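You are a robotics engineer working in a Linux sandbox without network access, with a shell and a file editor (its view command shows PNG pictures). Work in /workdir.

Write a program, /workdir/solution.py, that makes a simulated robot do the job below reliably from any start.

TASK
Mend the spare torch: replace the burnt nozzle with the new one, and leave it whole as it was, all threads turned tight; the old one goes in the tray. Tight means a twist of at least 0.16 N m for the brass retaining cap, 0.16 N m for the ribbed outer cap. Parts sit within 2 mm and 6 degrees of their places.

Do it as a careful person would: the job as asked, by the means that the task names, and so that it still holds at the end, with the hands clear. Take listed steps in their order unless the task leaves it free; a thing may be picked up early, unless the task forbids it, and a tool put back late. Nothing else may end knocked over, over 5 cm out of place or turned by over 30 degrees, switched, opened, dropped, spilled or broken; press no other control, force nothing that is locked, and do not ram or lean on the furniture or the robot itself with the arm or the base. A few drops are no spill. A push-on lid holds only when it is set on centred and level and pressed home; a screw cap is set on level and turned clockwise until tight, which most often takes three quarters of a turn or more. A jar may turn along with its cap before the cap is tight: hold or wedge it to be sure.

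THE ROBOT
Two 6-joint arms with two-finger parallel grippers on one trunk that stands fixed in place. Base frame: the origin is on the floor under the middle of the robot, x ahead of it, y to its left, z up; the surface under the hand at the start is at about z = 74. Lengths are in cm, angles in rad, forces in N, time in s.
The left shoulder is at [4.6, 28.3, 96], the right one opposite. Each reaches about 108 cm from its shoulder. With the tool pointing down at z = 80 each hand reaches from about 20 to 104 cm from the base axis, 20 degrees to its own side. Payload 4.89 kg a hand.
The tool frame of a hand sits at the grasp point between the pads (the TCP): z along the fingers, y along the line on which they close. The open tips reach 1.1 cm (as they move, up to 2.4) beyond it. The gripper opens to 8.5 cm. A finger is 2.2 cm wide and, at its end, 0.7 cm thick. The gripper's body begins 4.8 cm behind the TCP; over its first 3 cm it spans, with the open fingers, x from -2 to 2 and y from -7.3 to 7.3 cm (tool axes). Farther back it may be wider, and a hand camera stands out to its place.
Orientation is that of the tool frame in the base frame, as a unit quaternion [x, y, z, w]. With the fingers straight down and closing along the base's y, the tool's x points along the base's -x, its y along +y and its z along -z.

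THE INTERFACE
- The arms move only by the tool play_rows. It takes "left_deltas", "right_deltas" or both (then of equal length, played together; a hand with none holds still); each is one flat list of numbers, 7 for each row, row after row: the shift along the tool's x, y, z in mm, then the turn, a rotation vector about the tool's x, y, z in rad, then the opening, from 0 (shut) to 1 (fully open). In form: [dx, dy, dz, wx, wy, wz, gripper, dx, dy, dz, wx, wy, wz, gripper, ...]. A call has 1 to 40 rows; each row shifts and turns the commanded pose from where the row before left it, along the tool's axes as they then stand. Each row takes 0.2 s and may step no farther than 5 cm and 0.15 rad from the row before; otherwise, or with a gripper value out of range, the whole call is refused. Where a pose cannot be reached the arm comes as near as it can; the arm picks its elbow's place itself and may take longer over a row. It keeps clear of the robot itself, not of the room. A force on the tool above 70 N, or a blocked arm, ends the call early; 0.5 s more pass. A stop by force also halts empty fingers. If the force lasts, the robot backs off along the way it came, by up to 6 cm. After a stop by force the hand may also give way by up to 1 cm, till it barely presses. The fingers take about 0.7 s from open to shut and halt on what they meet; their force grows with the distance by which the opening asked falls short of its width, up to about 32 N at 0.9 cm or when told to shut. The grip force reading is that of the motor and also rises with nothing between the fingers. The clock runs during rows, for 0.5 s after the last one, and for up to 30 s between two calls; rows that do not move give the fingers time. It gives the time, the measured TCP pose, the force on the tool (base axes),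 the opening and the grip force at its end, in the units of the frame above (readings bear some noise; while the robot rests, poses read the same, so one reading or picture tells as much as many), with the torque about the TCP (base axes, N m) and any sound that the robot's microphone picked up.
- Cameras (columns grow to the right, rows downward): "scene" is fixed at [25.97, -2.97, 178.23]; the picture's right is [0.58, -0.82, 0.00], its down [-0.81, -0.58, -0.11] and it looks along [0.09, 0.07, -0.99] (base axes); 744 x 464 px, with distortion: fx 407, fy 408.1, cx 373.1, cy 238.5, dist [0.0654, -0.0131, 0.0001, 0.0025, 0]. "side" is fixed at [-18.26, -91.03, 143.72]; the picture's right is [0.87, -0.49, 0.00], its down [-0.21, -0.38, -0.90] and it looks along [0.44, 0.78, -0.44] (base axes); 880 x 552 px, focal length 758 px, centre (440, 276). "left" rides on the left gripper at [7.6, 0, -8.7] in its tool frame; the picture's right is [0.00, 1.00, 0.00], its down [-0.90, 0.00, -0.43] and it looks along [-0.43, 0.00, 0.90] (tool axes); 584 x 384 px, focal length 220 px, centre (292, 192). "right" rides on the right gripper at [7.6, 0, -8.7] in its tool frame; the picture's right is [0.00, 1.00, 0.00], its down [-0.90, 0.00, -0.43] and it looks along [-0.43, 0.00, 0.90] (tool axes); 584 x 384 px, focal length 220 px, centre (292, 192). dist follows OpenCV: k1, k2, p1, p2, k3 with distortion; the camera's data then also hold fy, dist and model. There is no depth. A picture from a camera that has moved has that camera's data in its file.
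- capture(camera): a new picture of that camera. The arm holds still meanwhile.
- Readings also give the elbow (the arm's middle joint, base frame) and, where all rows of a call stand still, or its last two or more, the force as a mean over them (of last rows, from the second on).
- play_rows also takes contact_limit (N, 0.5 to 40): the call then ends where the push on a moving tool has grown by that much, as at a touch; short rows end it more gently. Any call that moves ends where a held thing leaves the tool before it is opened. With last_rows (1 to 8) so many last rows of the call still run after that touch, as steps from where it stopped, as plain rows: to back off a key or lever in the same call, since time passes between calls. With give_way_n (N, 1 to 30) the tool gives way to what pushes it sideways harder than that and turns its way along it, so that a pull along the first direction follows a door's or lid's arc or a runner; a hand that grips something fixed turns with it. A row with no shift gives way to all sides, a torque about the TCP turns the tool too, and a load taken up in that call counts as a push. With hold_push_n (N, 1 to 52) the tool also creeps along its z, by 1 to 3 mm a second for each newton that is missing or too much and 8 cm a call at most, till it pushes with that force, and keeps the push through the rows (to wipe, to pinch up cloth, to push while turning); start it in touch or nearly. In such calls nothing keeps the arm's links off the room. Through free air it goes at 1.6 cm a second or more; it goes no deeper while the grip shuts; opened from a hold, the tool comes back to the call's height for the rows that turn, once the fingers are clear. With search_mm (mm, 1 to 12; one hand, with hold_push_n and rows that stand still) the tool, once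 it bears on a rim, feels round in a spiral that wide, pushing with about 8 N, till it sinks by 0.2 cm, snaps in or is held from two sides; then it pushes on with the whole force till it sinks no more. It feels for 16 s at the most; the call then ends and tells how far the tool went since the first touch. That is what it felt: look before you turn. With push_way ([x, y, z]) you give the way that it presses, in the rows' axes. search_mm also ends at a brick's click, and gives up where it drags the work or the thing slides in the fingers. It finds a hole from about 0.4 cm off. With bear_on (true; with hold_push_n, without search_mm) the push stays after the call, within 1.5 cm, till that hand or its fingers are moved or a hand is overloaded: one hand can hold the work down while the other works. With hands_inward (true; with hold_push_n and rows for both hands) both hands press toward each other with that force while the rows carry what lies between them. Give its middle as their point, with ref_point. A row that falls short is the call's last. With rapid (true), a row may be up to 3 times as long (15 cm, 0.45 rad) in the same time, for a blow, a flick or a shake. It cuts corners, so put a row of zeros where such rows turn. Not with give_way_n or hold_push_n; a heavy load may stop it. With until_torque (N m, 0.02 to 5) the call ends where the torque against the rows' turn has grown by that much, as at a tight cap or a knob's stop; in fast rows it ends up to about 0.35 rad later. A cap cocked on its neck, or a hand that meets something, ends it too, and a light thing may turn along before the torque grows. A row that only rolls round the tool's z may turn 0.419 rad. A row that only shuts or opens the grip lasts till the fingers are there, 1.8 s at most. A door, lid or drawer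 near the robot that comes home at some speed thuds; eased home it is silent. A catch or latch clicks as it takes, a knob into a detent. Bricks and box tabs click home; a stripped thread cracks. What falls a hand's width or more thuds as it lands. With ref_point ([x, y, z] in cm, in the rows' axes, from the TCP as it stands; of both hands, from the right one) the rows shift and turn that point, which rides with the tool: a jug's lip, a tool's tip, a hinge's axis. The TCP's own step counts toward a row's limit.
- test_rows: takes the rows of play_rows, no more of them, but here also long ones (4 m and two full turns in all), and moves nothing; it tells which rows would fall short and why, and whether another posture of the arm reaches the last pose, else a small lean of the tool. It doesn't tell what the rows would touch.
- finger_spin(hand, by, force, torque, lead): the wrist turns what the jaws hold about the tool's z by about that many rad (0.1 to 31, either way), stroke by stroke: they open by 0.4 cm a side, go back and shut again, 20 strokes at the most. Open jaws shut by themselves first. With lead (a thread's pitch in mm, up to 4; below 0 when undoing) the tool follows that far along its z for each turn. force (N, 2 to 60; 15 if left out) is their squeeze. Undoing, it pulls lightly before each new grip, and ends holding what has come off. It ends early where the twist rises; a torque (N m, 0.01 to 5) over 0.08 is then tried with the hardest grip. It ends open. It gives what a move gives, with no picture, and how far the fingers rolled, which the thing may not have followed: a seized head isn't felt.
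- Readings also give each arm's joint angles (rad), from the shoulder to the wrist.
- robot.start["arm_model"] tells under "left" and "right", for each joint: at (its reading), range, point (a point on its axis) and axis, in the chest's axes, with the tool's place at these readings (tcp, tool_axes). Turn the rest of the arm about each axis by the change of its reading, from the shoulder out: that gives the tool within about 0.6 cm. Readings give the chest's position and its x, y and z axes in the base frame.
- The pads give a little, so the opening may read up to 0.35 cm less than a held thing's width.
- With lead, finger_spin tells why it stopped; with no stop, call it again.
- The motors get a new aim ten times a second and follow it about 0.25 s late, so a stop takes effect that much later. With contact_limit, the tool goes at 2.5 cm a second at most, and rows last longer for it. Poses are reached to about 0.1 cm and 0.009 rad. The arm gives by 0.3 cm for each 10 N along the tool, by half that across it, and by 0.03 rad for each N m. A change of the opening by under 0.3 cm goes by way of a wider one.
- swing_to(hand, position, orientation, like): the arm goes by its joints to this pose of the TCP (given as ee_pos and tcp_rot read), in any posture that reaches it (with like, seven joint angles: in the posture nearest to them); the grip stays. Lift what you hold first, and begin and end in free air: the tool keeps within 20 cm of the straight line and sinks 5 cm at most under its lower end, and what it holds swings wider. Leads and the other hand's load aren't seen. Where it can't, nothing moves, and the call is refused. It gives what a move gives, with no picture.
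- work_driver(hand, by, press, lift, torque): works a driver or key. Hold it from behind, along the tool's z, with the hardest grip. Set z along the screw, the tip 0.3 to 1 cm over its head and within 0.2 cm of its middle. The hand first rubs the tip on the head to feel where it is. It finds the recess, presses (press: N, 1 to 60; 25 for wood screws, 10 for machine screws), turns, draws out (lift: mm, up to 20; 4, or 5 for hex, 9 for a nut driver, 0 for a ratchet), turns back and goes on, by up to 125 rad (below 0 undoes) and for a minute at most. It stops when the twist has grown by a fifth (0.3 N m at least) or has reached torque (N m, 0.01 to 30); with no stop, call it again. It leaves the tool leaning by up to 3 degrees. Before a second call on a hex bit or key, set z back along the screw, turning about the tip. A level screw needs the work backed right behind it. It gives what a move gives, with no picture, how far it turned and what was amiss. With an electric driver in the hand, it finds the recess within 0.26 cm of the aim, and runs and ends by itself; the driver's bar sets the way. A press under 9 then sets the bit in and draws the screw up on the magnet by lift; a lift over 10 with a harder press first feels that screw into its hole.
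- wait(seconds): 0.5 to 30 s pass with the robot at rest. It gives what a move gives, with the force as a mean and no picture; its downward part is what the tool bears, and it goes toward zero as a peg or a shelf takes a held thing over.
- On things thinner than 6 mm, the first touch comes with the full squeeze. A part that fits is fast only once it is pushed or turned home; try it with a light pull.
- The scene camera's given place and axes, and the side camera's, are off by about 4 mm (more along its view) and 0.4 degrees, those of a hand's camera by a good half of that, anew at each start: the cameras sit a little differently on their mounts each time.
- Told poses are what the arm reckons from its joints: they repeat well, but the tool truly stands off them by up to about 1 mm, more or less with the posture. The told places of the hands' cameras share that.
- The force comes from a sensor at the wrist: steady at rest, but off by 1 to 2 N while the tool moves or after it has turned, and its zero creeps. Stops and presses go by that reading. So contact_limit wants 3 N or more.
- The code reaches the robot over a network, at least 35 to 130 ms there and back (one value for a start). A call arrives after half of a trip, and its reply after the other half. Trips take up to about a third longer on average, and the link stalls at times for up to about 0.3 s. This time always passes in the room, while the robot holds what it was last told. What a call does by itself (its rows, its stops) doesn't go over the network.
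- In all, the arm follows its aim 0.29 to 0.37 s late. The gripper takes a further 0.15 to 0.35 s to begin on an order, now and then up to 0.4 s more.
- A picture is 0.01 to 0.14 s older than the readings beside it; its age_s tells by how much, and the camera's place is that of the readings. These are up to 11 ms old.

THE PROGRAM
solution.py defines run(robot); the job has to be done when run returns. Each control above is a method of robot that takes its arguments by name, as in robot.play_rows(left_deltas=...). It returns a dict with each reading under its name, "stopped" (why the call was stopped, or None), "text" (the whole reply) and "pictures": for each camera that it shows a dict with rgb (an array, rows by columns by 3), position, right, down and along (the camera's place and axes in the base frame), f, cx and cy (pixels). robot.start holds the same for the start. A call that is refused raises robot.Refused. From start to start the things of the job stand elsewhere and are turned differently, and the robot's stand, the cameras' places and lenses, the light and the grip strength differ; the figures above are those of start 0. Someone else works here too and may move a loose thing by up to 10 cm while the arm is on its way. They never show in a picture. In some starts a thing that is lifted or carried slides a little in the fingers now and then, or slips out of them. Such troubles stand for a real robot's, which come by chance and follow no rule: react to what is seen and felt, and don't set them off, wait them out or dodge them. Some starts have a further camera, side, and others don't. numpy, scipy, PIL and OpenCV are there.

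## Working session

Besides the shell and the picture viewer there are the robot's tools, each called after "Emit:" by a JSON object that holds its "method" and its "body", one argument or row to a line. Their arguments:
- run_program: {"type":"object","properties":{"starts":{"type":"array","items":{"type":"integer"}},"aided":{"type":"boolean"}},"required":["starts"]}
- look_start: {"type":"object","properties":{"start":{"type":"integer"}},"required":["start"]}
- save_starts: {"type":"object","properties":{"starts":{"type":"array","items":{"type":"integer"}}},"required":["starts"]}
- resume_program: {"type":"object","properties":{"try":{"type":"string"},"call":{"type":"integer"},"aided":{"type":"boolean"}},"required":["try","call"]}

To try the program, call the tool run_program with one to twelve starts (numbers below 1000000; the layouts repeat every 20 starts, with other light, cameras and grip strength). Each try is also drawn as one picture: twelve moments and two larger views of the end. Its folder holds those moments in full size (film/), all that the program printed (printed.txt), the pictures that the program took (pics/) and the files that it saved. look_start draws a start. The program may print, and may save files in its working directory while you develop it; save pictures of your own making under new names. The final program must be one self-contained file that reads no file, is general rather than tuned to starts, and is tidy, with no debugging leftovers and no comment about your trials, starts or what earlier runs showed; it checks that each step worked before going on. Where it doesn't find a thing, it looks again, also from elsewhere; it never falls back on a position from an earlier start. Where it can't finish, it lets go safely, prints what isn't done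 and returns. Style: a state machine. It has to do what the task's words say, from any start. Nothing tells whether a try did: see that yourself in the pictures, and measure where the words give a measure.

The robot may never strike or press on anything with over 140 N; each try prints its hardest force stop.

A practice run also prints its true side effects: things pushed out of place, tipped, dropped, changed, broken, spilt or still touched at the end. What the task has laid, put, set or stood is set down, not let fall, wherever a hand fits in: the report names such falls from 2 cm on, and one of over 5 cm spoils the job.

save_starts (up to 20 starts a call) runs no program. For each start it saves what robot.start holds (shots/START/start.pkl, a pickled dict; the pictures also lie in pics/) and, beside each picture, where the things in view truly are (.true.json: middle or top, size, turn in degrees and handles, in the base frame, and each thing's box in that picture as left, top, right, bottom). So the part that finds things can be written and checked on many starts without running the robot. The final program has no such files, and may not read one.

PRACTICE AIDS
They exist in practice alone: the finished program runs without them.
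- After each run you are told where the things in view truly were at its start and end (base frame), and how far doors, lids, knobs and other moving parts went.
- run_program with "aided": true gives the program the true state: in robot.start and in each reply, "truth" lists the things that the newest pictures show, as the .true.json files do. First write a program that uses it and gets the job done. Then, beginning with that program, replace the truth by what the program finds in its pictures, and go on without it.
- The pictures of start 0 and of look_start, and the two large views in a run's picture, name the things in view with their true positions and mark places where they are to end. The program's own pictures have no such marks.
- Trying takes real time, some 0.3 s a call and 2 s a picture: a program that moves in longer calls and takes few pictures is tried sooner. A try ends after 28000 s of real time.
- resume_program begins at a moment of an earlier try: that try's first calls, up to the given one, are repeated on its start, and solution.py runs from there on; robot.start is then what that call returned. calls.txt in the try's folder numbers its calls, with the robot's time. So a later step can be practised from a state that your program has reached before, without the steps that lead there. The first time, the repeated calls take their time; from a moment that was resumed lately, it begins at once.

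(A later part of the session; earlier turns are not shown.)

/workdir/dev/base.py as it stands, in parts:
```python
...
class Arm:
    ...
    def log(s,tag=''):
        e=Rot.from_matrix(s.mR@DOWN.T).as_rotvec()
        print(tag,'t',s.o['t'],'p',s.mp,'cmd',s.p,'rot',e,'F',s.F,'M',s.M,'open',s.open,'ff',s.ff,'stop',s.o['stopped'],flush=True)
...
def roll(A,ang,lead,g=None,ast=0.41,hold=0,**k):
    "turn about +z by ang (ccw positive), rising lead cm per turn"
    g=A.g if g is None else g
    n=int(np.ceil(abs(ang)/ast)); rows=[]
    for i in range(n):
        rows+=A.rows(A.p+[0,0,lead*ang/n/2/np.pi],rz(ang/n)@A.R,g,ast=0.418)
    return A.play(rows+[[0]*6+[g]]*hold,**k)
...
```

View /workdir/runs/011_start14/film.png

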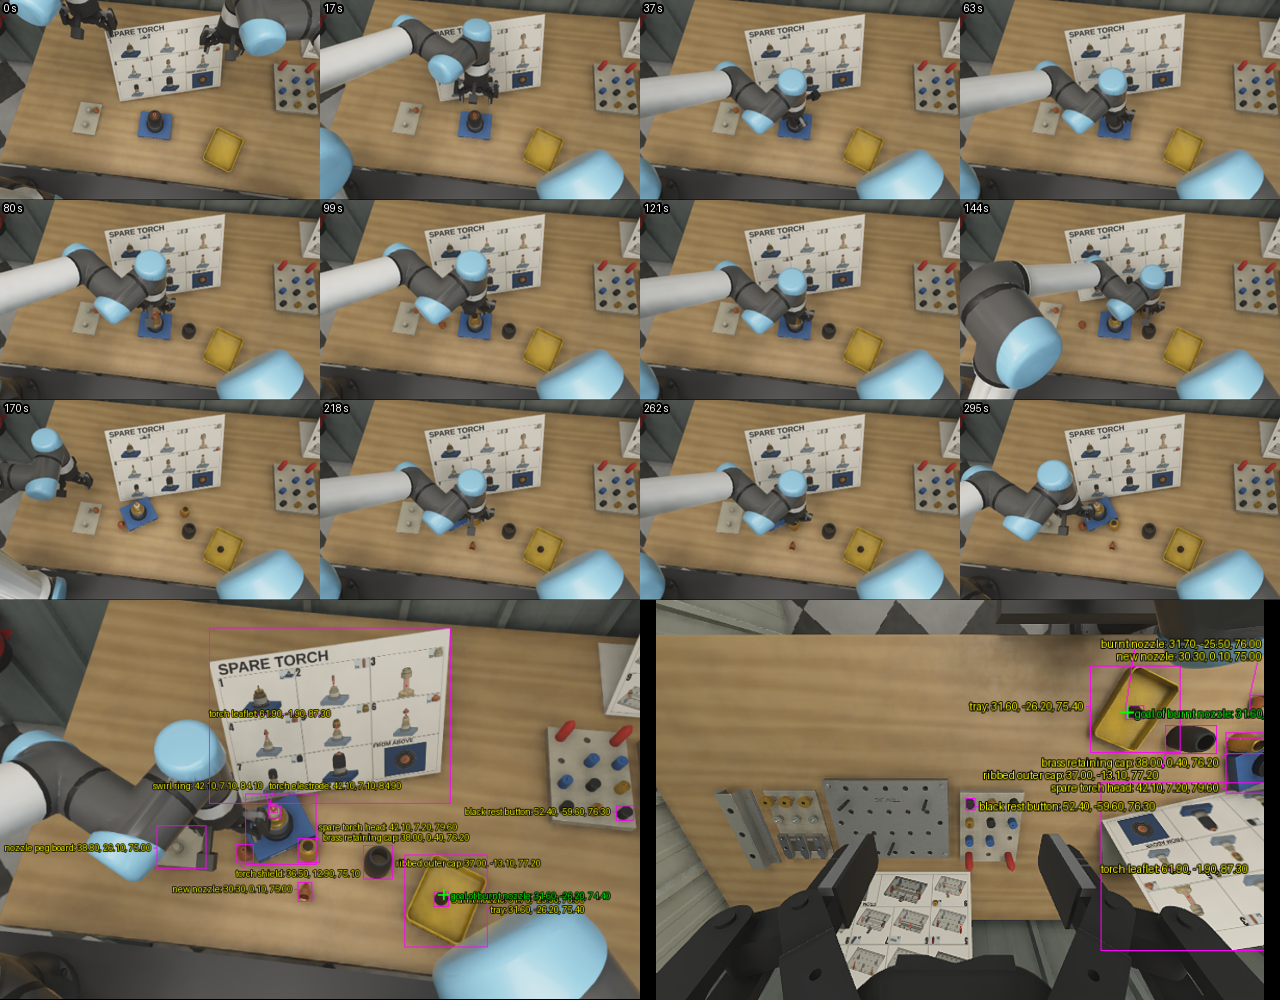

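```bash
cd /workdir; cat > dev/dbm.py <<'EOF'
import sys,pickle,cv2,numpy as np
# dbm.py out cols scale crop run:i,j,k ...
out,cols,sc,crop=sys.argv[1],int(sys.argv[2]),float(sys.argv[3]),sys.argv[4]
ims=[]
for a in sys.argv[5:]:
    r,ii=a.split(':'); DB=pickle.load(open(f'runs/{r}/db.pkl','rb'))
    for i in ii.split(','):
        d=DB[int(i)]; im=d['pic']['rgb'][...,::-1]
        if crop!='-':
            x0,y0,x1,y1=map(int,crop.split(',')); im=im[y0:y1,x0:x1]
        im=cv2.resize(im,None,fx=sc,fy=sc,interpolation=cv2.INTER_CUBIC if sc>1 else cv2.INTER_AREA)
        cv2.putText(im,f"{r[9:]}:{i} {d['tag']}",(3,14),0,0.45,(0,255,0),1); ims.append(im)
h=max(i.shape[0] for i in ims);w=max(i.shape[1] for i in ims)
ims=[cv2.copyMakeBorder(i,0,h-i.shape[0],0,w-i.shape[1],0) for i in ims]
while len(ims)%cols: ims.append(np.zeros_like(ims[0]))
cv2.imwrite(out,np.vstack([np.hstack(ims[k:k+cols]) for k in range(0,len(ims),cols)]))
EOF
python3 dev/dbm.py pics/m1.png 3 0.9 - 011_start2:0,1,4 011_start5:0,2,6 011_start9:0,1,11 011_start14:0,1,7
```

```text
(no output)
```

View /workdir/pics/m1.png

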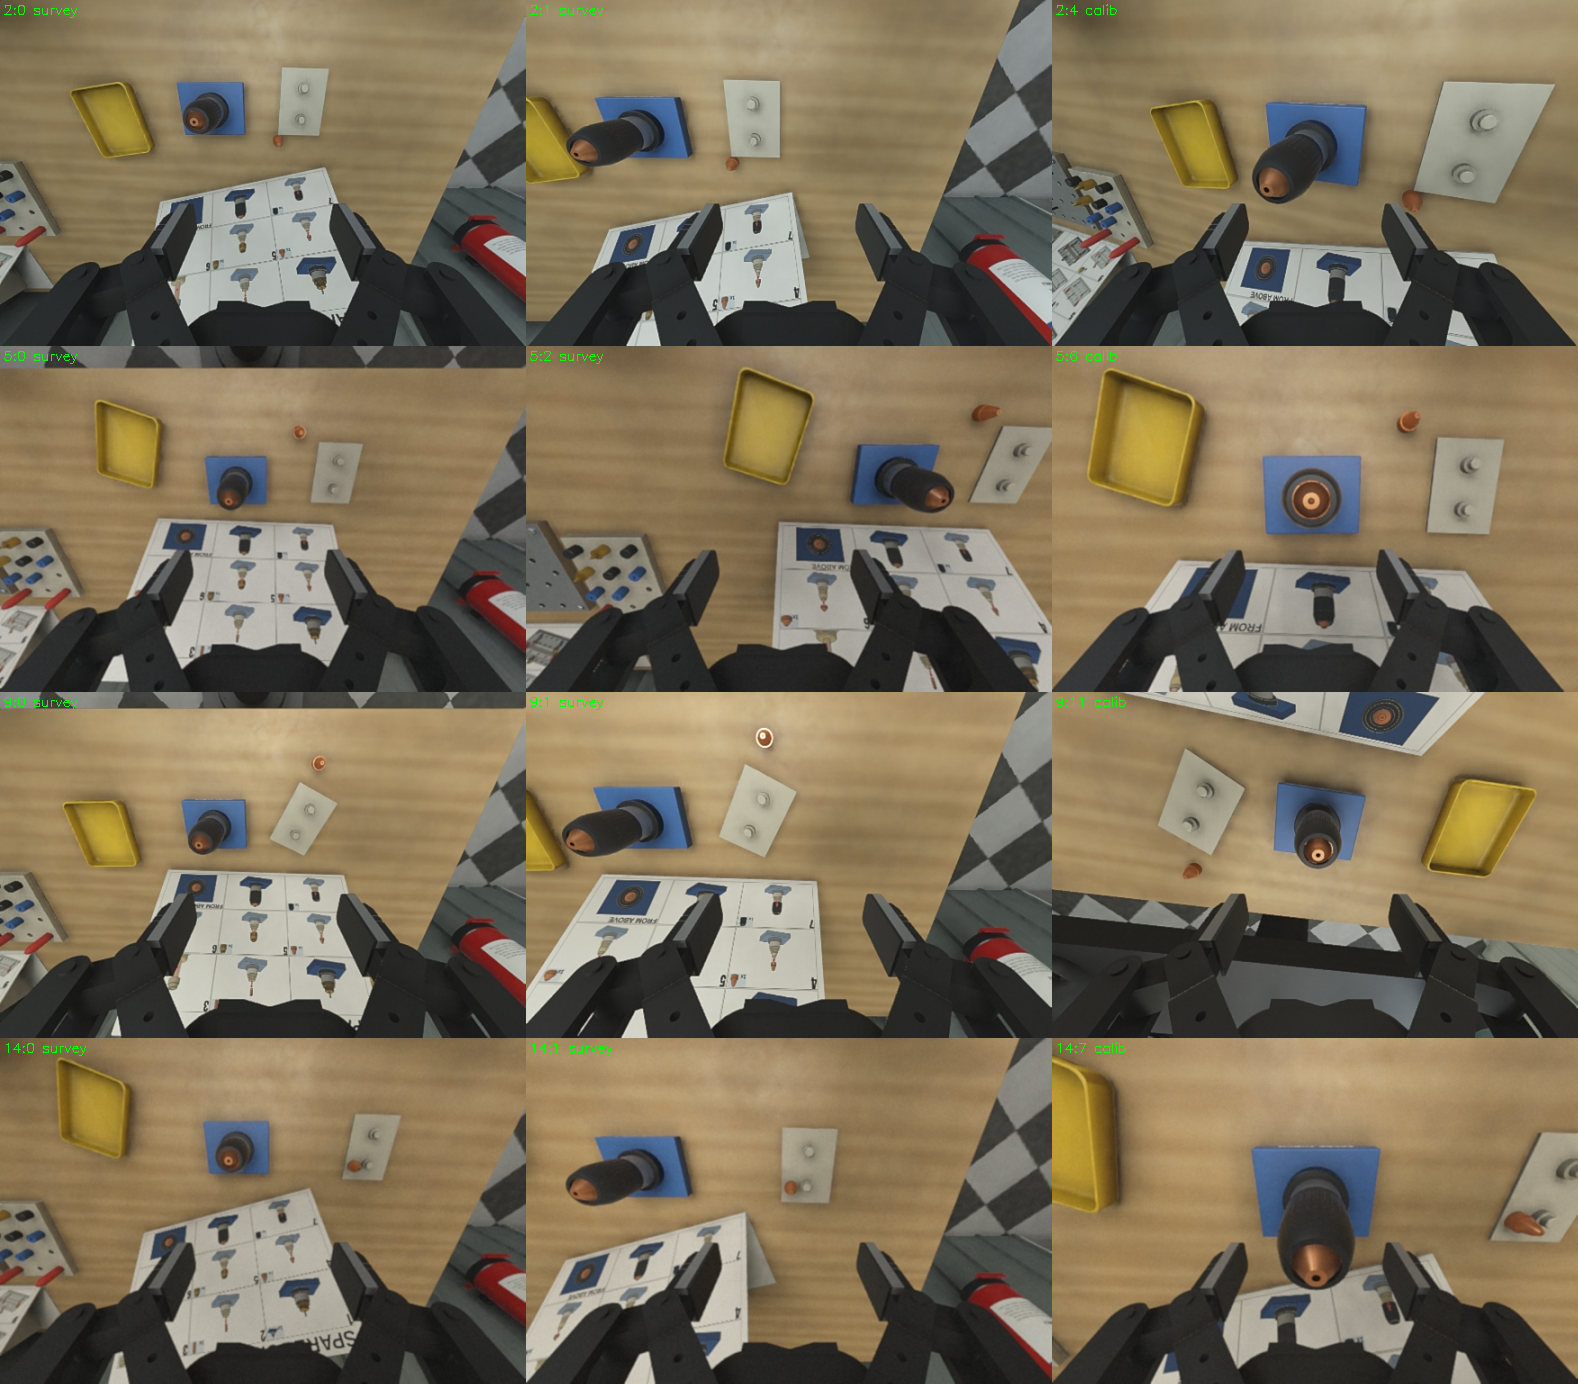

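```bash
cd /workdir; cat > dev/c1.py <<'EOF'
import pickle,cv2,numpy as np
from scipy.optimize import least_squares
from scipy.spatial.transform import Rotation as Rot
np.set_printoptions(precision=2,suppress=True,linewidth=200)
def cam(p,c=np.zeros(6)):
    A=np.column_stack([p['right'],p['down'],p['along']])
    return np.array(p['position'])+A@c[:3],A@Rot.from_rotvec(c[3:]).as_matrix()
def proj(p,X,c=np.zeros(6)):
    o,A=cam(p,c); q=(np.asarray(X)-o)@A
    return q[...,:2]/q[...,2:]*p['f']+[p['cx'],p['cy']]
def hole(p,X,rad):
    u=proj(p,X); s=p['f']/((X-p['position'])@p['along'])
    g=np.log(p['rgb'][...,0].astype(np.float32)+10)
    dog=cv2.GaussianBlur(g,(0,0),0.12*s)
    ang=np.arange(8)*np.pi/4
    offs=proj(p,X+0.42*np.c_[np.cos(ang),np.sin(ang),0*ang])-u
    ring=np.min([cv2.warpAffine(dog,np.float32([[1,0,-o[0]],[0,1,-o[1]]]),dog.shape[::-1]) for o in offs],0)
    sc=ring-dog
    yy,xx=np.mgrid[:g.shape[0],:g.shape[1]]
    sc[np.hypot(xx-u[0],yy-u[1])>rad*s]=-9
    y,x=np.unravel_index(sc.argmax(),sc.shape)
    c=np.array([x,y],float); R=p['rgb'][...,0].astype(float)
    lvl=np.exp(ring[y,x])-10; lo=np.exp(dog[y,x])-10
    for i in range(3):
        w=np.clip((lvl*0.85+lo*.15-R)/(lvl-lo),0,0.7)*(np.hypot(xx-c[0],yy-c[1])<0.40*s)
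        c=np.array([(w*xx).sum(),(w*yy).sum()])/w.sum()
    return c,sc[y,x]
def calib(DB):
    V=[d for d in DB if d['tag']=='calib']
    X0=np.array(V[0]['truth']['torch shield']['centre'][:2]+[88.0])
    U=[hole(d['pic'],X0,0.9) for d in V]
    def res(x): return np.r_[np.concatenate([(proj(d['pic'],x[:3],x[3:])-u[0])/0.3 for d,u in zip(V,U)]),x[3:6]/0.3,x[6:]/0.006]
    r=least_squares(res,np.r_[X0,np.zeros(6)])
    return r,X0,U
if __name__=='__main__':
  for s in(2,5,9,14):
    DB=pickle.load(open(f'runs/011_start{s}/db.pkl','rb'))
    r,X0,U=calib(DB)
    print(s,'dX',r.x[:3]-X0,'cam',r.x[3:6],np.degrees(r.x[6:]),'sd',np.sqrt(np.diag(np.linalg.inv(r.jac.T@r.jac)))[:6]); print('  res',r.fun[:-6]*.3,'sc',np.array([u[1] for u in U]))
    st={}
    for d in DB:
        if not d['tag'].startswith(('look','released','near','survey')): continue
        p=d['pic']; L=np.log(cv2.GaussianBlur(p['rgb'].astype(np.float32),(0,0),0.8)+8)
        ref=np.median(L[:220].reshape(-1,3),0); L=L-ref
        F=np.dstack([L[...,0]-L[...,1],L[...,1]-L[...,2],L[...,1]])
        st.setdefault('ref',[]).append([[ref[0]-ref[1],ref[1]-ref[2],ref[1]]])
        st.setdefault('all',[]).append(F[:220:5,::5].reshape(-1,3))
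        names=[d['tag'].split(' ',1)[1]] if ' ' in d['tag'] else ['nozzle peg board','tip tray','base']
        for n in names:
            if n=='base': c=X0+[-4,0,-11.5]; rr=0.5
            else: t=d['truth'][n]; c=np.array(t.get('centre',t.get('top'))); rr=t['size'][0]*.36
            u=proj(p,c); sc=p['f']/((c-p['position'])@p['along'])
            yy,xx=np.mgrid[:384,:584]
            st.setdefault(n,[]).append(F[np.hypot(xx-u[0],yy-u[1])<rr*sc])
    for n,v in sorted(st.items()):
        v=np.vstack(v); print('    %-20s'%n,*np.percentile(v,[10,50,90],axis=0).T)
EOF
python3 dev/c1.py
```

```text
2 dX [ 0.09  0.11 -0.06] cam [-0.03 -0.04 -0.1 ] [ 0.04  0.17 -0.12] sd [0.01 0.01 0.1  0.03 0.05 0.18]
  res [-0.19 -0.12 -0.15  0.   -0.03 -0.27  0.08  0.14  0.14 -0.17 -0.35  0.21  0.08 -0.17  0.06  0.16  0.39  0.21] sc [0.78 0.68 0.6  0.46 0.7  0.68 0.61 0.95 0.87]
    all                  [-0.13  0.    0.02] [-0.21 -0.01  0.04] [-0.26  0.    0.18]
    base                 [-0.5  -0.46 -0.39] [-0.66 -0.66 -0.61] [-0.32 -0.23 -0.16]
    nozzle peg board     [-0.13 -0.13 -0.11] [-0.2  -0.19 -0.18] [0.08 0.25 0.3 ]
    ref                  [0.11 0.11 0.12] [0.27 0.29 0.3 ] [4.86 4.91 4.94]
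    ribbed outer cap     [-0.16 -0.11  0.24] [-0.32 -0.25  0.04] [-1.05 -0.91 -0.53]
    tip tray             [0.01 0.02 0.03] [0.52 0.62 0.78] [0.05 0.12 0.16]
5 dX [-0.08  0.02 -0.09] cam [ 0.24 -0.05 -0.26] [0.18 0.33 0.15] sd [0.01 0.01 0.1  0.03 0.05 0.18]
  res [ 0.13 -0.15  0.22 -0.13 -0.07  0.16 -0.24 -0.21  0.    0.18 -0.02 -0.09  0.18 -0.   -0.12  0.05 -0.03  0.16] sc [0.48 0.48 0.45 0.28 0.54 0.54 0.56 0.76 0.62]
    all                  [-0.14  0.    0.04] [-0.27 -0.01  0.07] [-0.64 -0.    0.19]
    base                 [-0.51 -0.46 -0.4 ] [-0.67 -0.63 -0.61] [-0.36 -0.23 -0.18]
    brass retaining cap  [0.   0.08 0.16] [0.03 0.34 0.47] [-1.17 -0.42 -0.13]
    burnt nozzle         [0.01 0.04 0.06] [-0.16 -0.13  0.27] [-1.1  -1.05 -0.56]
    new nozzle           [0.14 0.33 0.39] [0.02 0.12 0.2 ] [-0.55 -0.44 -0.17]
    nozzle peg board     [-0.13 -0.13 -0.12] [-0.2  -0.19 -0.15] [0.01 0.14 0.24]
    ref                  [0.13 0.15 0.16] [0.26 0.31 0.32] [4.75 4.83 4.9 ]
    ribbed outer cap     [-0.16 -0.13 -0.09] [-0.33 -0.3  -0.26] [-1.4  -0.97 -0.88]
    tip tray             [-0.02 -0.01  0.01] [0.31 0.39 0.62] [0.08 0.21 0.25]
    torch shield         [0.18 0.31 0.37] [0.03 0.1  0.18] [-0.49 -0.33 -0.03]
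9 dX [ 0.   -0.12  0.24] cam [-0.16  0.16  0.17] [-0.21 -0.15  0.01] sd [0.01 0.01 0.1  0.03 0.05 0.17]
  res [ 0.17 -0.1  -0.35  0.01 -0.13 -0.28  0.27  0.2   0.18 -0.16 -0.26  0.19 -0.14  0.12  0.22 -0.2   0.05  0.27] sc [0.9  0.74 0.71 0.46 0.84 0.81 0.7  1.09 0.98]
    all                  [-0.14 -0.    0.03] [-0.26 -0.01  0.04] [-0.61  0.    0.17]
    base                 [-0.5  -0.43 -0.37] [-0.64 -0.62 -0.59] [-0.4  -0.33 -0.21]
    brass retaining cap  [-0.02  0.08  0.15] [-0.07  0.29  0.46] [-1.12 -0.39  0.14]
    burnt nozzle         [-0.01  0.04  0.05] [-0.19 -0.14 -0.05] [-1.13 -1.03 -0.97]
    new nozzle           [0.22 0.33 0.38] [0.09 0.17 0.23] [-0.58 -0.45 -0.2 ]
    nozzle peg board     [-0.13 -0.13 -0.12] [-0.19 -0.18 -0.16] [0.06 0.19 0.24]
    ref                  [0.13 0.15 0.15] [0.31 0.32 0.33] [4.82 4.97 5.03]
    ribbed outer cap     [-0.17 -0.12 -0.1 ] [-0.29 -0.25 -0.22] [-1.59 -1.11 -1.05]
    tip tray             [0.01 0.01 0.04] [0.51 0.6  0.78] [-0.13  0.08  0.16]
    torch shield         [0.23 0.28 0.34] [0.09 0.13 0.18] [-0.62 -0.46 -0.26]
14 dX [0.03 0.12 0.09] cam [-0.06 -0.02 -0.17] [ 0.08  0.27 -0.06] sd [0.01 0.01 0.1  0.03 0.05 0.18]
  res [-0.12 -0.02  0.06  0.27 -0.21 -0.25  0.37 -0.21 -0.12 -0.03 -0.12  0.12  0.02  0.07 -0.01 -0.04  0.2   0.07] sc [0.51 0.48 0.45 0.4  0.64 0.59 0.59 0.75 0.55]
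    all                  [-0.13  0.    0.03] [-0.25 -0.    0.08] [-0.36  0.    0.17]
    base                 [-0.5  -0.46 -0.01] [-0.67 -0.64 -0.06] [-0.28 -0.23  0.09]
    brass retaining cap  [-0.    0.1   0.19] [0.04 0.33 0.46] [-0.99 -0.4  -0.02]
    burnt nozzle         [0.   0.03 0.06] [-0.19 -0.16 -0.11] [-1.09 -1.01 -0.95]
    new nozzle           [0.25 0.32 0.36] [0.1  0.17 0.23] [-0.61 -0.45 -0.27]
    nozzle peg board     [-0.13 -0.13 -0.11] [-0.21 -0.19 -0.16] [-0.03  0.14  0.23]
    ref                  [0.15 0.17 0.18] [0.29 0.32 0.36] [4.8  4.88 4.94]
    ribbed outer cap     [-0.17 -0.12 -0.09] [-0.37 -0.33 -0.29] [-1.53 -1.04 -0.99]
    tip tray             [-0.01  0.    0.01] [0.33 0.46 0.64] [0.03 0.17 0.23]
    torch shield         [0.2  0.3  0.36] [0.03 0.15 0.22] [-0.75 -0.45 -0.2 ]
```

```bash
cd /workdir; cat > dev/c2.py <<'EOF'
import json,sys; sys.path.insert(0,'dev')
from c1 import *
P={'nozzle':[(1.2,0),(1.2,1.1),(1.0,1.1),(.86,1.9),(.33,3.2)],
'shield':[(1.65,0),(1.65,1.0),(1.4,1.0),(.55,2.3)],
'brass':[(2,0),(2,2.3),(1.65,3.9),(1.3,3.9),(1.25,4.5)],
'outer':[(2.6,0),(2.55,4.3),(2.1,6.4)]}
def load(f):
    p=json.load(open(f+'.json')); p['rgb']=cv2.imread(f+'.png')[...,::-1]; return p
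def ov(p,items,c,ctr,half=4.2,size=520,extra=()):
    u=proj(p,ctr,c); s=p['f']/((np.array(ctr)-p['position'])@p['along']); k=size/(2*half*s)
    M=np.array([[k,0,size/2-k*u[0]],[0,k,size/2-k*u[1]]])
    im=cv2.warpAffine(np.ascontiguousarray(p['rgb'][...,::-1]),M,(size,size),flags=cv2.INTER_CUBIC)
    a=np.linspace(0,2*np.pi,40)
    for prof,o in items:
        for r,z in prof:
            for q in proj(p,np.c_[r*np.cos(a),r*np.sin(a),z+0*a]+o,c): cv2.circle(im,tuple(np.round(M@[*q,1]).astype(int)),1,(255,255,0),-1)
    for X in extra:
        for q in proj(p,X,c): cv2.circle(im,tuple(np.round(M@[*q,1]).astype(int)),2,(0,0,255),-1)
    return im
def rect(c,sx,sy,yaw,z):
    R=Rot.from_rotvec([0,0,np.radians(yaw)]).as_matrix()
    return np.array([[a*sx/2,b*sy/2,0] for a in(-1,1) for b in(-1,1)])@R.T+[c[0],c[1],z]
if __name__=='__main__':
  T=np.array([38,0,0.]); c=np.array([-.27,0.0,0.0,0,0,0]); ims=[]
  ims.append(ov(load('runs/007_start0/pics/075_right'),[(P['brass'],T+[0,0,81.83]),(P['shield'],T+[0,0,85.73])],c,T+[0,0,84.5]))
  ims.append(ov(load('runs/008_start0/pics/152_right'),[(P['nozzle'],T+[0,0,84.2]),([(2.1,80.65),(2.1,81.8),(1.55,81.8),(1.55,83.2)],T)],c,T+[0,0,84.5]))
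  ims.append(ov(load('runs/009_start0/pics/167_right'),[([(1.05,83.2),(1.05,84.2),(.8,84.2),(.8,84.9),(.55,84.9),(.55,86.4)],T)],c,T+[0,0,84.5]))
  ims.append(ov(load('runs/004_start0/pics/005_right'),[(P['outer'],T+[0,0,80.63]),([(3.1,76.4),(3.1,77.6),(2.45,77.6)],T)],c,T+[0,0,81],8,extra=[rect(T,10,12.4,0,74),rect(T,10,12.4,0,76.4)]))
  DB=pickle.load(open('runs/011_start5/db.pkl','rb')); r,X0,U=calib(DB); c=r.x[3:]; off=r.x[:3]-X0
  d=[d for d in DB if d['tag']=='near new nozzle'][0]
  ims.append(ov(d['pic'],[(P['nozzle'],np.array([33.5,12.6,74])+off)],c,[33.5,12.6,75],3))
  p=load('runs/003_start0/pics/031_left'); b=np.array([37,20.6,74]); e=np.array([np.cos(np.radians(-8)),np.sin(np.radians(-8)),0])
  peg=[(1.2,.5),(1.2,1.3),(.75,1.3),(.75,2.1)]
  ims.append(ov(p,[(peg,b+2.7*e),(peg,b-2.7*e)],np.array([.12,0,0,0,0,0]),b+[-1,0,0],9,extra=[rect(b,13,9,-8,74.5)]))
  cv2.imwrite('pics/m1.png',np.vstack([np.hstack(ims[:3]),np.hstack(ims[3:])]))
EOF
python3 dev/c2.py
```

```text
(no output)
```

View /workdir/pics/m1.png

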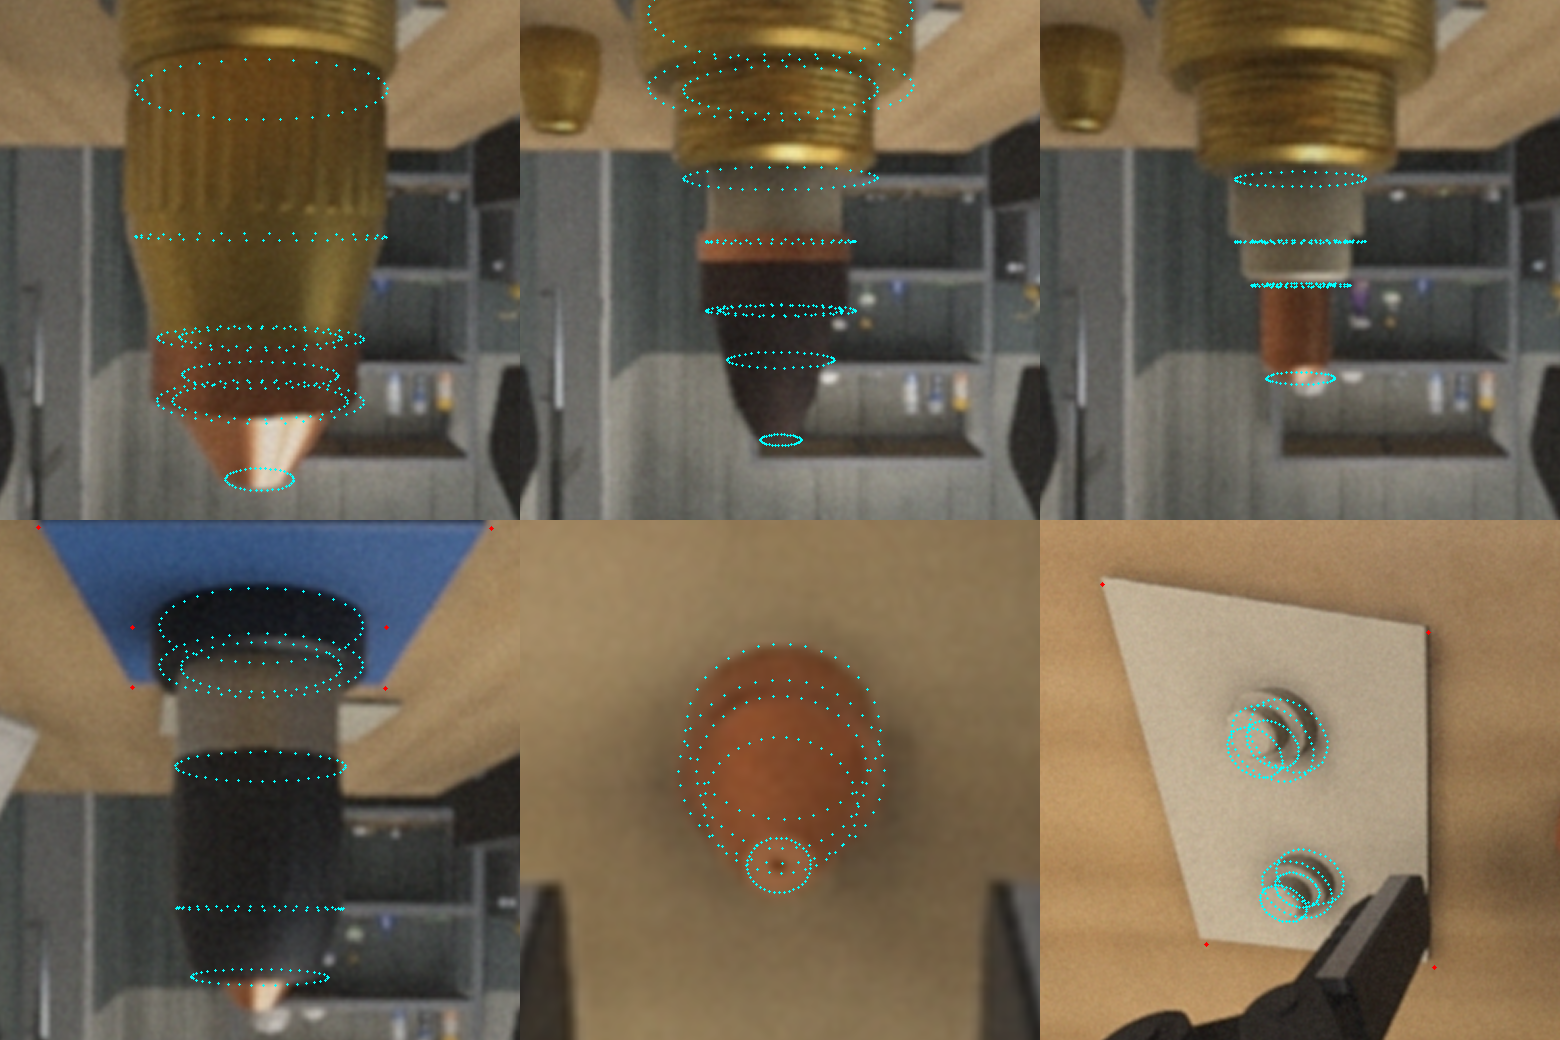

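```bash
mkdir -p /workdir/src; cd /workdir; cat > src/p1.py <<'EOF'
"""Mend the spare torch: swap its burnt nozzle for the new one and close it up tight.

The left hand does the work, guided by its own camera and by touch; the right one keeps away.
Lengths are in cm and angles in rad, in the base frame unless a comment says otherwise.
"""
from dataclasses import dataclass
from itertools import product

import cv2
import numpy as np
from scipy.optimize import least_squares, minimize
from scipy.spatial.transform import Rotation

UP = np.array([0.0, 0.0, 1.0])
DOWN = np.diag([-1.0, 1.0, -1.0])  # tool axes: fingers down, camera toward the robot


class GiveUp(Exception):
    """The job cannot go on."""


class Dropped(Exception):
    """The part has left the fingers."""


def unit(v):
    return v / np.linalg.norm(v, axis=-1, keepdims=True)


def turn(vector):
    return Rotation.from_rotvec(vector).as_matrix()


def heading(angle):
    return np.array([np.cos(angle), np.sin(angle), 0.0])


def leaning(tilt, angle):
    """The unit vector that leans by tilt from the vertical toward a heading."""
    return np.cos(tilt) * UP + np.sin(tilt) * heading(angle)


def at(xy, z):
    return np.array([xy[0], xy[1], z], float)


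def apart(a, b):
    """Distance in plan view."""
    return np.linalg.norm(np.asarray(a)[..., :2] - np.asarray(b)[..., :2], axis=-1)


def ramp(x, zero, one):
    return np.clip((x - zero) / (one - zero), 0, 1)


# ---------------------------------------------------------------- what the things look like

# How well a pixel fits each material, from log(R/G), log(G/B) and log(G) relative to the wood.
INKS = {
    "wood": lambda r, y, g: ramp(abs(r), 0.12, 0.06) * ramp(abs(y), 0.16, 0.09) * ramp(g, -0.95, -0.7),
    "blue": lambda r, y, g: ramp(r + y, -0.3, -0.85),
    "yellow": lambda r, y, g: ramp(y, 0.12, 0.32) * ramp(r, 0.2, 0.1),
    "grey": lambda r, y, g: ramp(r + y, -0.08, -0.24) * ramp(r + y, -0.7, -0.5) * ramp(g, -0.7, -0.45),
    "copper": lambda r, y, g: ramp(r - 0.6 * np.clip(y - 0.22, 0, 0.15), 0.02, 0.24),
    "brass": lambda r, y, g: ramp(y + np.clip(-0.4 * g - 0.2, 0, 0.25), 0.05, 0.33) * ramp(r - y, 0.2, 0.05),
    "black": lambda r, y, g: ramp(g, -0.35, -0.95) * ramp(r + y, 0.02, -0.16) * ramp(r + y, -0.9, -0.65),
    "burnt": lambda r, y, g: np.maximum(ramp(g, -0.4, -0.95) * ramp(r, -0.12, -0.04) * ramp(y, 0.5, 0.2),
                                        0.7 * ramp(r, 0.08, 0.24)),
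}


@dataclass(frozen=True)
class Part:
    """A turned part; heights count from its open foot."""
    name: str
    ink: str
    shape: tuple  # convex pieces, each a run of (radius, height) rings
    collar: float  # height of the straight stretch at its foot
    grip: float  # height of the finger tips when it is held from above
    seat: float  # height of its foot over the table in the whole torch
    under: float  # height of the torch with this part off
    lies: float  # its tilt when it rests on its side
    threaded: bool = False

    @property
    def radius(self):
        return self.shape[0][0][0]

    @property
    def width(self):
        return 2 * self.radius

    @property
    def height(self):
        return self.shape[-1][-1][1]


NOZZLE_SHAPE = (((1.2, 0), (1.2, 1.15)), ((1.0, 1.15), (0.83, 2.1), (0.6, 2.75), (0.33, 3.2)))
BURNT = Part("burnt nozzle", "burnt", NOZZLE_SHAPE, 1.15, 0.17, 10.2, 12.6, 1.92)
NOZZLE = Part("new nozzle", "copper", NOZZLE_SHAPE, 1.15, 0.17, 10.2, 12.6, 1.92)
BRASS = Part("brass retaining cap", "brass", (((2.0, 0), (2.0, 2.1), (1.65, 3.9)), ((1.3, 3.9), (1.25, 4.5))),
             2.1, 0.3, 7.83, 13.4, 1.57, True)
SHIELD = Part("torch shield", "copper", (((1.65, 0), (1.65, 1.05)), ((1.4, 1.05), (0.52, 2.3))),
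              1.05, 0.17, 11.73, 13.4, 2.3)
OUTER = Part("ribbed outer cap", "black", (((2.6, 0), (2.58, 4.2), (2.4, 5.3), (2.05, 6.45)),),
             4.2, 1.5, 6.63, 14.03, 1.57, True)
TORCH_HEIGHT = SHIELD.seat + SHIELD.height
COLUMN_RADIUS = 3.2


@dataclass(frozen=True)
class Slab:
    """A flat rectangular thing."""
    name: str
    ink: str
    size: tuple
    height: float


BASE = Slab("torch", "blue", (10.0, 12.4), 2.4)
TRAY = Slab("tray", "yellow", (14.0, 11.0), 2.8)
BOARD = Slab("peg board", "grey", (13.0, 9.0), 0.5)
TRAY_FLOOR = 0.4
PEG_OFFSET, PEG_RADIUS, PEG_SHOULDER, PEG_HEIGHT = 2.75, 1.15, 1.3, 2.1


@dataclass
class Pose:
    """Where a part is: its middle, the direction from foot to tip, and how well the pictures agree."""
    middle: np.ndarray
    axis: np.ndarray
    match: float = 1.0

    @property
    def tilt(self):
        return float(np.arccos(np.clip(self.axis[2], -1, 1)))

    @property
    def heading(self):
        return float(np.arctan2(self.axis[1], self.axis[0]))

    def across(self):
        """Two unit vectors square to the axis, the first one level."""
        level = heading(self.heading + np.pi / 2)
        return np.array([level, np.cross(self.axis, level)])


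def surface(part, pose):
    """Points on the rings of each convex piece of the part."""
    angles = np.arange(32) * np.pi / 16
    circle = np.c_[np.cos(angles), np.sin(angles)] @ pose.across()
    return [np.vstack([pose.middle + r * circle + (h - part.height / 2) * pose.axis for r, h in piece])
            for piece in part.shape]


def rest_height(part, tilt):
    """How high the part's middle is over its lowest point."""
    return max(r * abs(np.sin(tilt)) - (h - part.height / 2) * np.cos(tilt) for piece in part.shape for r, h in piece)


# ---------------------------------------------------------------- seeing

class View:
    """A picture of the hand's camera, with its colours taken relative to the bench's wood."""

    def __init__(self, picture, opening, mount, wood=None):
        self.picture, self.opening, self.inks = picture, opening, {}
        self.focal = picture["f"]
        self.centre = np.array([picture["cx"], picture["cy"]]) - 0.5
        self.remount(mount)
        red, green, blue = cv2.split(np.log(cv2.GaussianBlur(np.float32(picture["rgb"]), (0, 0), 0.6) + 8))
        tone = np.dstack([red - green, green - blue, green])
        pixels = tone[:200:3, ::3].reshape(-1, 3)
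        self.wood = np.median(pixels, 0) if wood is None else wood
        for _ in range(3):
            alike = np.abs(pixels[:, :2] - self.wood[:2]).max(1) < 0.08
            if alike.sum() > 300:
                self.wood = np.median(pixels[alike], 0)
        self.tone = tone - self.wood

    def remount(self, mount):
        """Correct the camera's told place by a shift and a turn in its own axes."""
        axes = np.column_stack([self.picture[key] for key in ("right", "down", "along")])
        self.origin = np.asarray(self.picture["position"]) + axes @ mount[:3]
        self.axes = axes @ turn(mount[3:])

    def project(self, points):
        local = (points - self.origin) @ self.axes
        return local[..., :2] / np.maximum(local[..., 2:], 0.5) * self.focal + self.centre

    def scale(self, point):
        """Pixels per cm at a point."""
        return self.focal / max((point - self.origin) @ self.axes[:, 2], 0.5)

    def cast(self, pixel, z):
        ray = self.axes @ np.append((pixel - self.centre) / self.focal, 1)
        return self.origin + ray * (z - self.origin[2]) / ray[2]

    def shows(self, pixels):
        """Which pixels lie inside the picture and clear of the gripper."""
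        side, row = np.abs(pixels[..., 0] - self.centre[0]), pixels[..., 1]
        between = (side < 9.7 * self.opening - 22) & (row < 315)
        return (side < self.centre[0] - 2) & (row > 2) & ((row < 195 + 2 * self.opening) | between)

    def ink(self, name):
        if name not in self.inks:
            self.inks[name] = np.float32(INKS[name](*cv2.split(self.tone)))
        return self.inks[name]

    def read(self, name, pixels):
        """An ink at a table of pixels."""
        return cv2.remap(self.ink(name), np.float32(pixels), None, cv2.INTER_LINEAR)

    def sample(self, name, points):
        """An ink at a table of points, and whether each is in sight."""
        pixels = self.project(points)
        shown = self.shows(pixels)
        return self.read(name, pixels) * shown, shown


def find_bore(view, guess, reach):
    """The pixel of the dark bore in the shield's flat tip, within reach of a guess."""
    red = np.float32(view.picture["rgb"][..., 0]) + 10
    pixel, scale = view.project(guess), view.scale(guess)
    soft = cv2.GaussianBlur(np.log(red), (0, 0), 0.12 * scale)
    grid = np.float32(np.dstack(np.meshgrid(np.arange(red.shape[1]), np.arange(red.shape[0]))))
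    around = view.project(guess + 0.42 * np.array([heading(k * np.pi / 4) for k in range(8)])) - pixel
    ring = np.min([cv2.remap(soft, np.float32(grid + step), None, cv2.INTER_LINEAR) for step in around], 0)
    coppery = cv2.GaussianBlur(view.ink("copper"), (0, 0), 0.6 * scale) > 0.2
    depth = (ring - soft) * coppery * (apart(grid, pixel) < reach * scale)
    best = np.unravel_index(depth.argmax(), depth.shape)
    if depth[best] < 0.15:
        return None
    light, dark, pixel = np.exp(ring[best]), np.exp(soft[best]), grid[best]
    for _ in range(3):
        weight = np.clip((light - red) / (light - dark) - 0.15, 0, 0.7) * (apart(grid, pixel) < 0.4 * scale)
        pixel = np.tensordot(weight, grid, 2) / weight.sum()
    return pixel


def fit_mount(sightings, tip):
    """The torch's tip (its height is known) and the camera's mounting error, from views of the bore."""
    def misses(x):
        for view, _ in sightings:
            view.remount(x[3:])
        pixels = [(view.project(x[:3]) - pixel) / 0.3 for view, pixel in sightings]
        return np.concatenate(pixels + [[(x[2] - tip[2]) / 0.03], x[3:6] / 0.3, x[6:] / 0.006])

    fit = least_squares(misses, np.r_[tip, np.zeros(6)], loss="soft_l1", f_scale=2.0, x_scale=[1] * 6 + [0.02] * 3)
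    return fit.x[:3], fit.x[3:], 0.3 * np.median(np.abs(fit.fun[:-7]))


def slab_match(views, slab, place, gap):
    """Ink just inside less ink just outside the slab's upper edge; place is (x, y, z, yaw)."""
    along = np.linspace(-0.85, 0.85, 20)
    edges, normals = [], []
    for k in range(4):
        normal, tangent = heading(place[3] + k * np.pi / 2), heading(place[3] + (k + 1) * np.pi / 2)
        edges.append(place[:3] + normal * slab.size[k % 2] / 2 + np.outer(along, tangent) * slab.size[1 - k % 2] / 2)
        normals.append([normal])
    edges, normals = np.array(edges), np.array(normals)
    total = count = 0
    for view, share in product(views, (0.4, 1.0)):
        inner, inner_shown = view.sample(slab.ink, edges - normals * gap * share)
        outer, outer_shown = view.sample(slab.ink, edges + normals * gap * share)
        shown = inner_shown & outer_shown
        total, count = total + (inner - outer)[shown].sum(), count + shown.sum()
    return total / max(count, 100)


def fit_slab(views, slab, place, gaps):
    """Settle a slab's place on its edges in the pictures."""
    def moved(x):
        return place + [x[0], x[1], 0, x[2] / 6]

    for gap in gaps:
        simplex = np.vstack([np.zeros(3), gap * np.eye(3)])
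        place = moved(minimize(lambda x: -slab_match(views, slab, moved(x), gap), np.zeros(3), method="Nelder-Mead",
                               options={"initial_simplex": simplex, "xatol": gap / 50, "fatol": 1e-3}).x)
    return place


def outline(view, part, pose):
    """Points along the part's silhouette, and the outward normals of their pixels."""
    points, normals, hulls = [], [], []
    for piece in surface(part, pose):
        corners = piece[cv2.convexHull(np.float32(view.project(piece)), returnPoints=False)[:, 0]]
        pixels = view.project(corners)
        sides = np.roll(pixels, -1, 0) - pixels
        lengths = np.linalg.norm(sides, axis=1) + 1e-9
        outward = np.c_[sides[:, 1], -sides[:, 0]] / lengths[:, None]
        run = np.r_[0, np.cumsum(lengths)]
        where = np.interp(np.linspace(0, run[-1], 48, endpoint=False), run, np.arange(len(run)))
        side = where.astype(int)
        points.append(corners[side] + (where - side)[:, None] * (np.roll(corners, -1, 0) - corners)[side])
        normals.append(outward[side])
        hulls.append((outward, (outward * pixels).sum(1)))
    points, normals = np.vstack(points), np.vstack(normals)
    pixels = view.project(points)
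    keep = view.shows(pixels)
    for outward, offsets in hulls:
        keep &= (pixels @ outward.T - offsets).max(1) > -0.05
    return points[keep], normals[keep]


def silhouette_match(views, part, pose):
    """Overlap (0 to 1) of the part's silhouette with its ink, over the views that show it."""
    overlaps = []
    for view in views:
        middle, scale = view.project(pose.middle), view.scale(pose.middle)
        if not view.shows(middle):
            continue
        step = (part.height + part.width) * scale / 64
        mask = np.zeros((96, 96), np.uint8)
        for piece in surface(part, pose):
            corners = cv2.convexHull(np.float32((view.project(piece) - middle) / step + 48))
            cv2.fillConvexPoly(mask, np.int32(corners * 16), 1, shift=4)
        pixels = middle + step * (np.dstack(np.meshgrid(np.arange(96), np.arange(96))) - 48)
        near = (cv2.distanceTransform(1 - mask, cv2.DIST_L2, 3) < 10) & view.shows(pixels)
        ink, mask = ramp(view.read(part.ink, pixels)[near], 0.25, 0.6), mask[near]
        overlaps.append((ink * mask).sum() / np.maximum(ink, mask).sum())
    if len(overlaps) < min(2, len(views)):
        return 0.0
    return float(np.average(overlaps, weights=np.square(overlaps) + 1e-6))


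def refine(views, part, pose, free, reaches):
    """Pull the silhouette onto the ink's edges; free counts the open ones of x, y, z and two tilts."""
    steps = np.linspace(-1, 1, 25)
    for reach in reaches:
        rows, gaps, weights = [], [], []
        across = pose.across()
        for view in views:
            points, normals = outline(view, part, pose)
            if len(points) < 10:
                continue
            pixels = view.project(points)
            offsets = steps * max(reach * view.scale(pose.middle), 2.0)
            line = pixels[:, None] + offsets[:, None] * normals[:, None]
            fall = sum(view.read(part.ink, line - d * normals[:, None]) - view.read(part.ink, line + d * normals[:, None])
                       for d in (0.8, 1.8)) / 2
            peak = (fall * (1 - 0.3 * steps ** 2)).argmax(1)
            height = fall[np.arange(len(peak)), peak]
            crest = np.clip(fall - 0.7 * height[:, None], 1e-9, None) * (np.abs(offsets - offsets[peak, None]) < 2)
            gaps.append((crest * offsets).sum(1) / crest.sum(1))
            weights.append(ramp(height, 0.15, 0.6) / (1 + (gaps[-1] / (0.4 * offsets[-1])) ** 2))
            motions = list(np.eye(3)) + [np.cross(axis, points - pose.middle) for axis in across]
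            slopes = [((view.project(points + 0.01 * m) - pixels) * normals).sum(1) / 0.01 for m in motions[:free]]
            rows.append(np.column_stack(slopes + [np.ones(len(points))]))  # the last one takes up the edge's blur
        if not rows:
            break
        rows, gaps, weights = np.vstack(rows), np.concatenate(gaps), np.concatenate(weights)
        damping = np.diag([20.0] * free + [0.1 * weights.sum() + 1])
        change = np.zeros(5)
        change[:free] = np.linalg.solve(rows.T * weights @ rows + damping, rows.T @ (weights * gaps))[:free]
        pose = Pose(pose.middle + change[:3], turn(change[3:] @ across) @ pose.axis)
    return Pose(pose.middle, pose.axis, silhouette_match(views, part, pose))


def fit_part(views, part, guess, table):
    """The pose of a part near a guess of its middle, whichever way up it is."""
    middle = refine(views, part, Pose(guess, UP), 3, (1.2, 1.0, 0.8)).middle
    tilts = {0.8, 1.4, part.lies, 2.3}
    axes = [UP, -UP] + [leaning(tilt, k * np.pi / 6) for tilt in tilts for k in range(12)]
    trials = [refine(views, part, Pose(middle, axis), 3, (0.8,)) for axis in axes]
    trials = trials[:2] + sorted(trials[2:], key=lambda pose: -pose.match)[:5]
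    fits = [refine(views, part, pose, 5, (0.7, 0.6, 0.5, 0.4, 0.3, 0.3, 0.25, 0.25)) for pose in trials]
    best = max(fits, key=lambda pose: pose.match)
    standing = refine(views, part, Pose(fits[0].middle, UP), 3, (0.4, 0.3, 0.25))
    if best.tilt > 0.17 and best.match > standing.match + 0.015:
        return best
    foot = standing.middle[2] - part.height / 2 - table
    level = min((0, BOARD.height, PEG_SHOULDER, BASE.height), key=lambda z: abs(z - foot))
    if abs(level - foot) > 0.4:
        return standing
    return refine(views, part, Pose(standing.middle + (level - foot) * UP, UP), 2, (0.3, 0.25))
EOF
cat > dev/t1.py <<'EOF'
import sys,pickle,time; sys.path.insert(0,'src')
from p1 import *
np.set_printoptions(precision=2,suppress=True,linewidth=200)
PARTS={p.name:p for p in (BURNT,NOZZLE,BRASS,SHIELD,OUTER)}
def tile(v,part,pose,size=190,ink=False):
    u=v.project(pose.middle); k=size/((part.width+part.height)*1.1*v.scale(pose.middle))
    M=np.array([[k,0,size/2-k*u[0]],[0,k,size/2-k*u[1]]])
    src=np.ascontiguousarray(v.picture['rgb'][...,::-1]) if not ink else np.dstack([np.uint8(v.ink(part.ink)*255)]*3)
    im=cv2.warpAffine(src,M,(size,size),flags=cv2.INTER_CUBIC)
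    P,N=outline(v,part,pose)
    for q in v.project(P): cv2.circle(im,tuple(np.round(M@[*q,1]).astype(int)),1,(255,255,0),-1)
    return im
def sheet(ims,cols,f='pics/m1.png'):
    ims=list(ims)
    while len(ims)%cols: ims.append(np.zeros_like(ims[0]))
    cv2.imwrite(f,np.vstack([np.hstack(ims[k:k+cols]) for k in range(0,len(ims),cols)]))
if __name__=='__main__':
  ims=[]
  for s in(2,5,9,14):
    DB=pickle.load(open(f'runs/011_start{s}/db.pkl','rb'))
    X0=np.array(DB[0]['truth']['torch shield']['centre'][:2]+[88.03])
    wood=View(DB[0]['pic'],8.5,np.zeros(6)).wood
    V=[View(d['pic'],d['open'],np.zeros(6),wood) for d in DB if d['tag']=='calib']
    tip,mount,e=fit_mount([(v,find_bore(v,X0,1.5)) for v in V],X0); off=tip-X0
    print(s,off,mount,e)
    for v in V[:5]:
        pl=fit_slab([v],BASE,np.r_[tip[:2]+.4,76.4,0.05],(1,.4,.2)); print('   base',pl[:2]-tip[:2],pl[3].round(3),round(slab_match([v],BASE,pl,0.6),2),end='')
    print()
    for i,d in enumerate(DB):
        if d['tag'].startswith('look') and DB[i-1]['tag']!=d['tag']:
            part=PARTS[d['tag'][5:]]; t=d['truth'][part.name]; c=np.array(t['centre'])+off
            V=[View(e['pic'],e['open'],mount,wood) for e in DB[i:i+3]]
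            t0=time.time(); po=fit_part(V,part,c+[.4,-.3,.5],74+off[2]); t0=time.time()-t0
            print('  ',part.name,po.middle-c,'tilt',round(np.degrees(po.tilt)),t['tilt'],round(po.match,3),'%.1fs'%t0,end=' ')
            ims+=[tile(V[0],part,po),tile(V[0],part,po,ink=True)]
            if i+3<len(DB) and DB[i+3]['tag'].startswith('near'):
                v=View(DB[i+3]['pic'],DB[i+3]['open'],mount,wood); p2=refine([v],part,po,2,(.3,.25,.25)); print('near',p2.middle-po.middle,round(p2.match,3),end='')
                ims+=[tile(v,part,p2),tile(v,part,p2,ink=True)]
            else: ims+=[tile(V[2],part,po),tile(V[2],part,po,ink=True)]
            print()
  sheet(ims,8)
EOF
python3 dev/t1.py
```

```text
2 [ 0.1   0.11 -0.01] [-0.04 -0.07 -0.26 -0.    0.   -0.  ] 0.15744254041825914
   base [-0.08  0.04] 0.003 0.85   base [-0.14  0.07] -0.002 0.77   base [-0.12 -0.03] 0.007 0.77   base [-0.06  0.02] 0.002 0.99   base [-0.12  0.01] 0.002 0.79
   ribbed outer cap [ 0.03  0.   -0.26] tilt 0 0 0.596 0.2s 
5 [-0.09  0.02 -0.01] [ 0.24 -0.09 -0.47  0.    0.    0.  ] 0.10800351745288596
   base [-0.05 -0.03] -0.002 0.85   base [-0.1   0.03] -0.002 0.77   base [-0.1  -0.08] 0.003 0.77   base [0.03 0.01] -0.002 0.99   base [-0.11 -0.01] -0.001 0.8
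   new nozzle [ 0.05 -0.    0.  ] tilt 0 0 0.899 0.3s near [-0.02 -0.    0.  ] 0.958
   brass retaining cap [0.06 0.   0.05] tilt 0 0 0.817 0.2s near [-0.05  0.03  0.  ] 0.89
   torch shield [ 0.04 -0.02  0.05] tilt 0 0 0.909 0.2s near [-0.04  0.01  0.  ] 0.961
   torch shield [ 0.07 -0.03  0.05] tilt 0 0 0.906 0.2s 
9 [ 0.   -0.11  0.02] [-0.16  0.2   0.49  0.01 -0.    0.  ] 0.17762522372800052
   base [-0.07 -0.  ] -0.002 0.85   base [-0.08  0.02] -0.006 0.76   base [-0.06 -0.02] -0.001 0.76   base [-0.05 -0.03] -0.003 0.99   base [-0.03 -0.01] 0.002 0.79
   new nozzle [ 0.06 -0.    0.  ] tilt 0 0 0.862 0.3s near [-0.04 -0.01  0.  ] 0.955
   brass retaining cap [ 0.08 -0.01  0.05] tilt 0 0 0.787 0.2s near [-0.01  0.01  0.  ] 0.899
   brass retaining cap [0.04 0.   0.05] tilt 0 0 0.788 0.3s 
14 [0.03 0.12 0.01] [-0.06 -0.01 -0.08  0.01  0.   -0.  ] 0.12715829374914733
   base [-0.11  0.04] 0.006 0.85   base [-0.14  0.03] 0.001 0.77   base [-0.07 -0.01] 0.006 0.77   base [-0.04  0.02] 0.003 0.98   base [-0.08  0.02] 0.005 0.79
   new nozzle [ 0.01 -0.05  0.  ] tilt 0 0 0.836 0.3s near [ 0.35 -0.44  0.  ] 0.894
   brass retaining cap [-0.01  0.01  0.05] tilt 0 0 0.796 0.3s near [ 0.01 -0.03  0.  ] 0.906
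   torch shield [0.09 0.03 0.05] tilt 0 0 0.888 0.2s near [-0.06  0.03  0.  ] 0.935
   torch shield [ 0.07 -0.01  0.05] tilt 0 0 0.879 0.2s 
```

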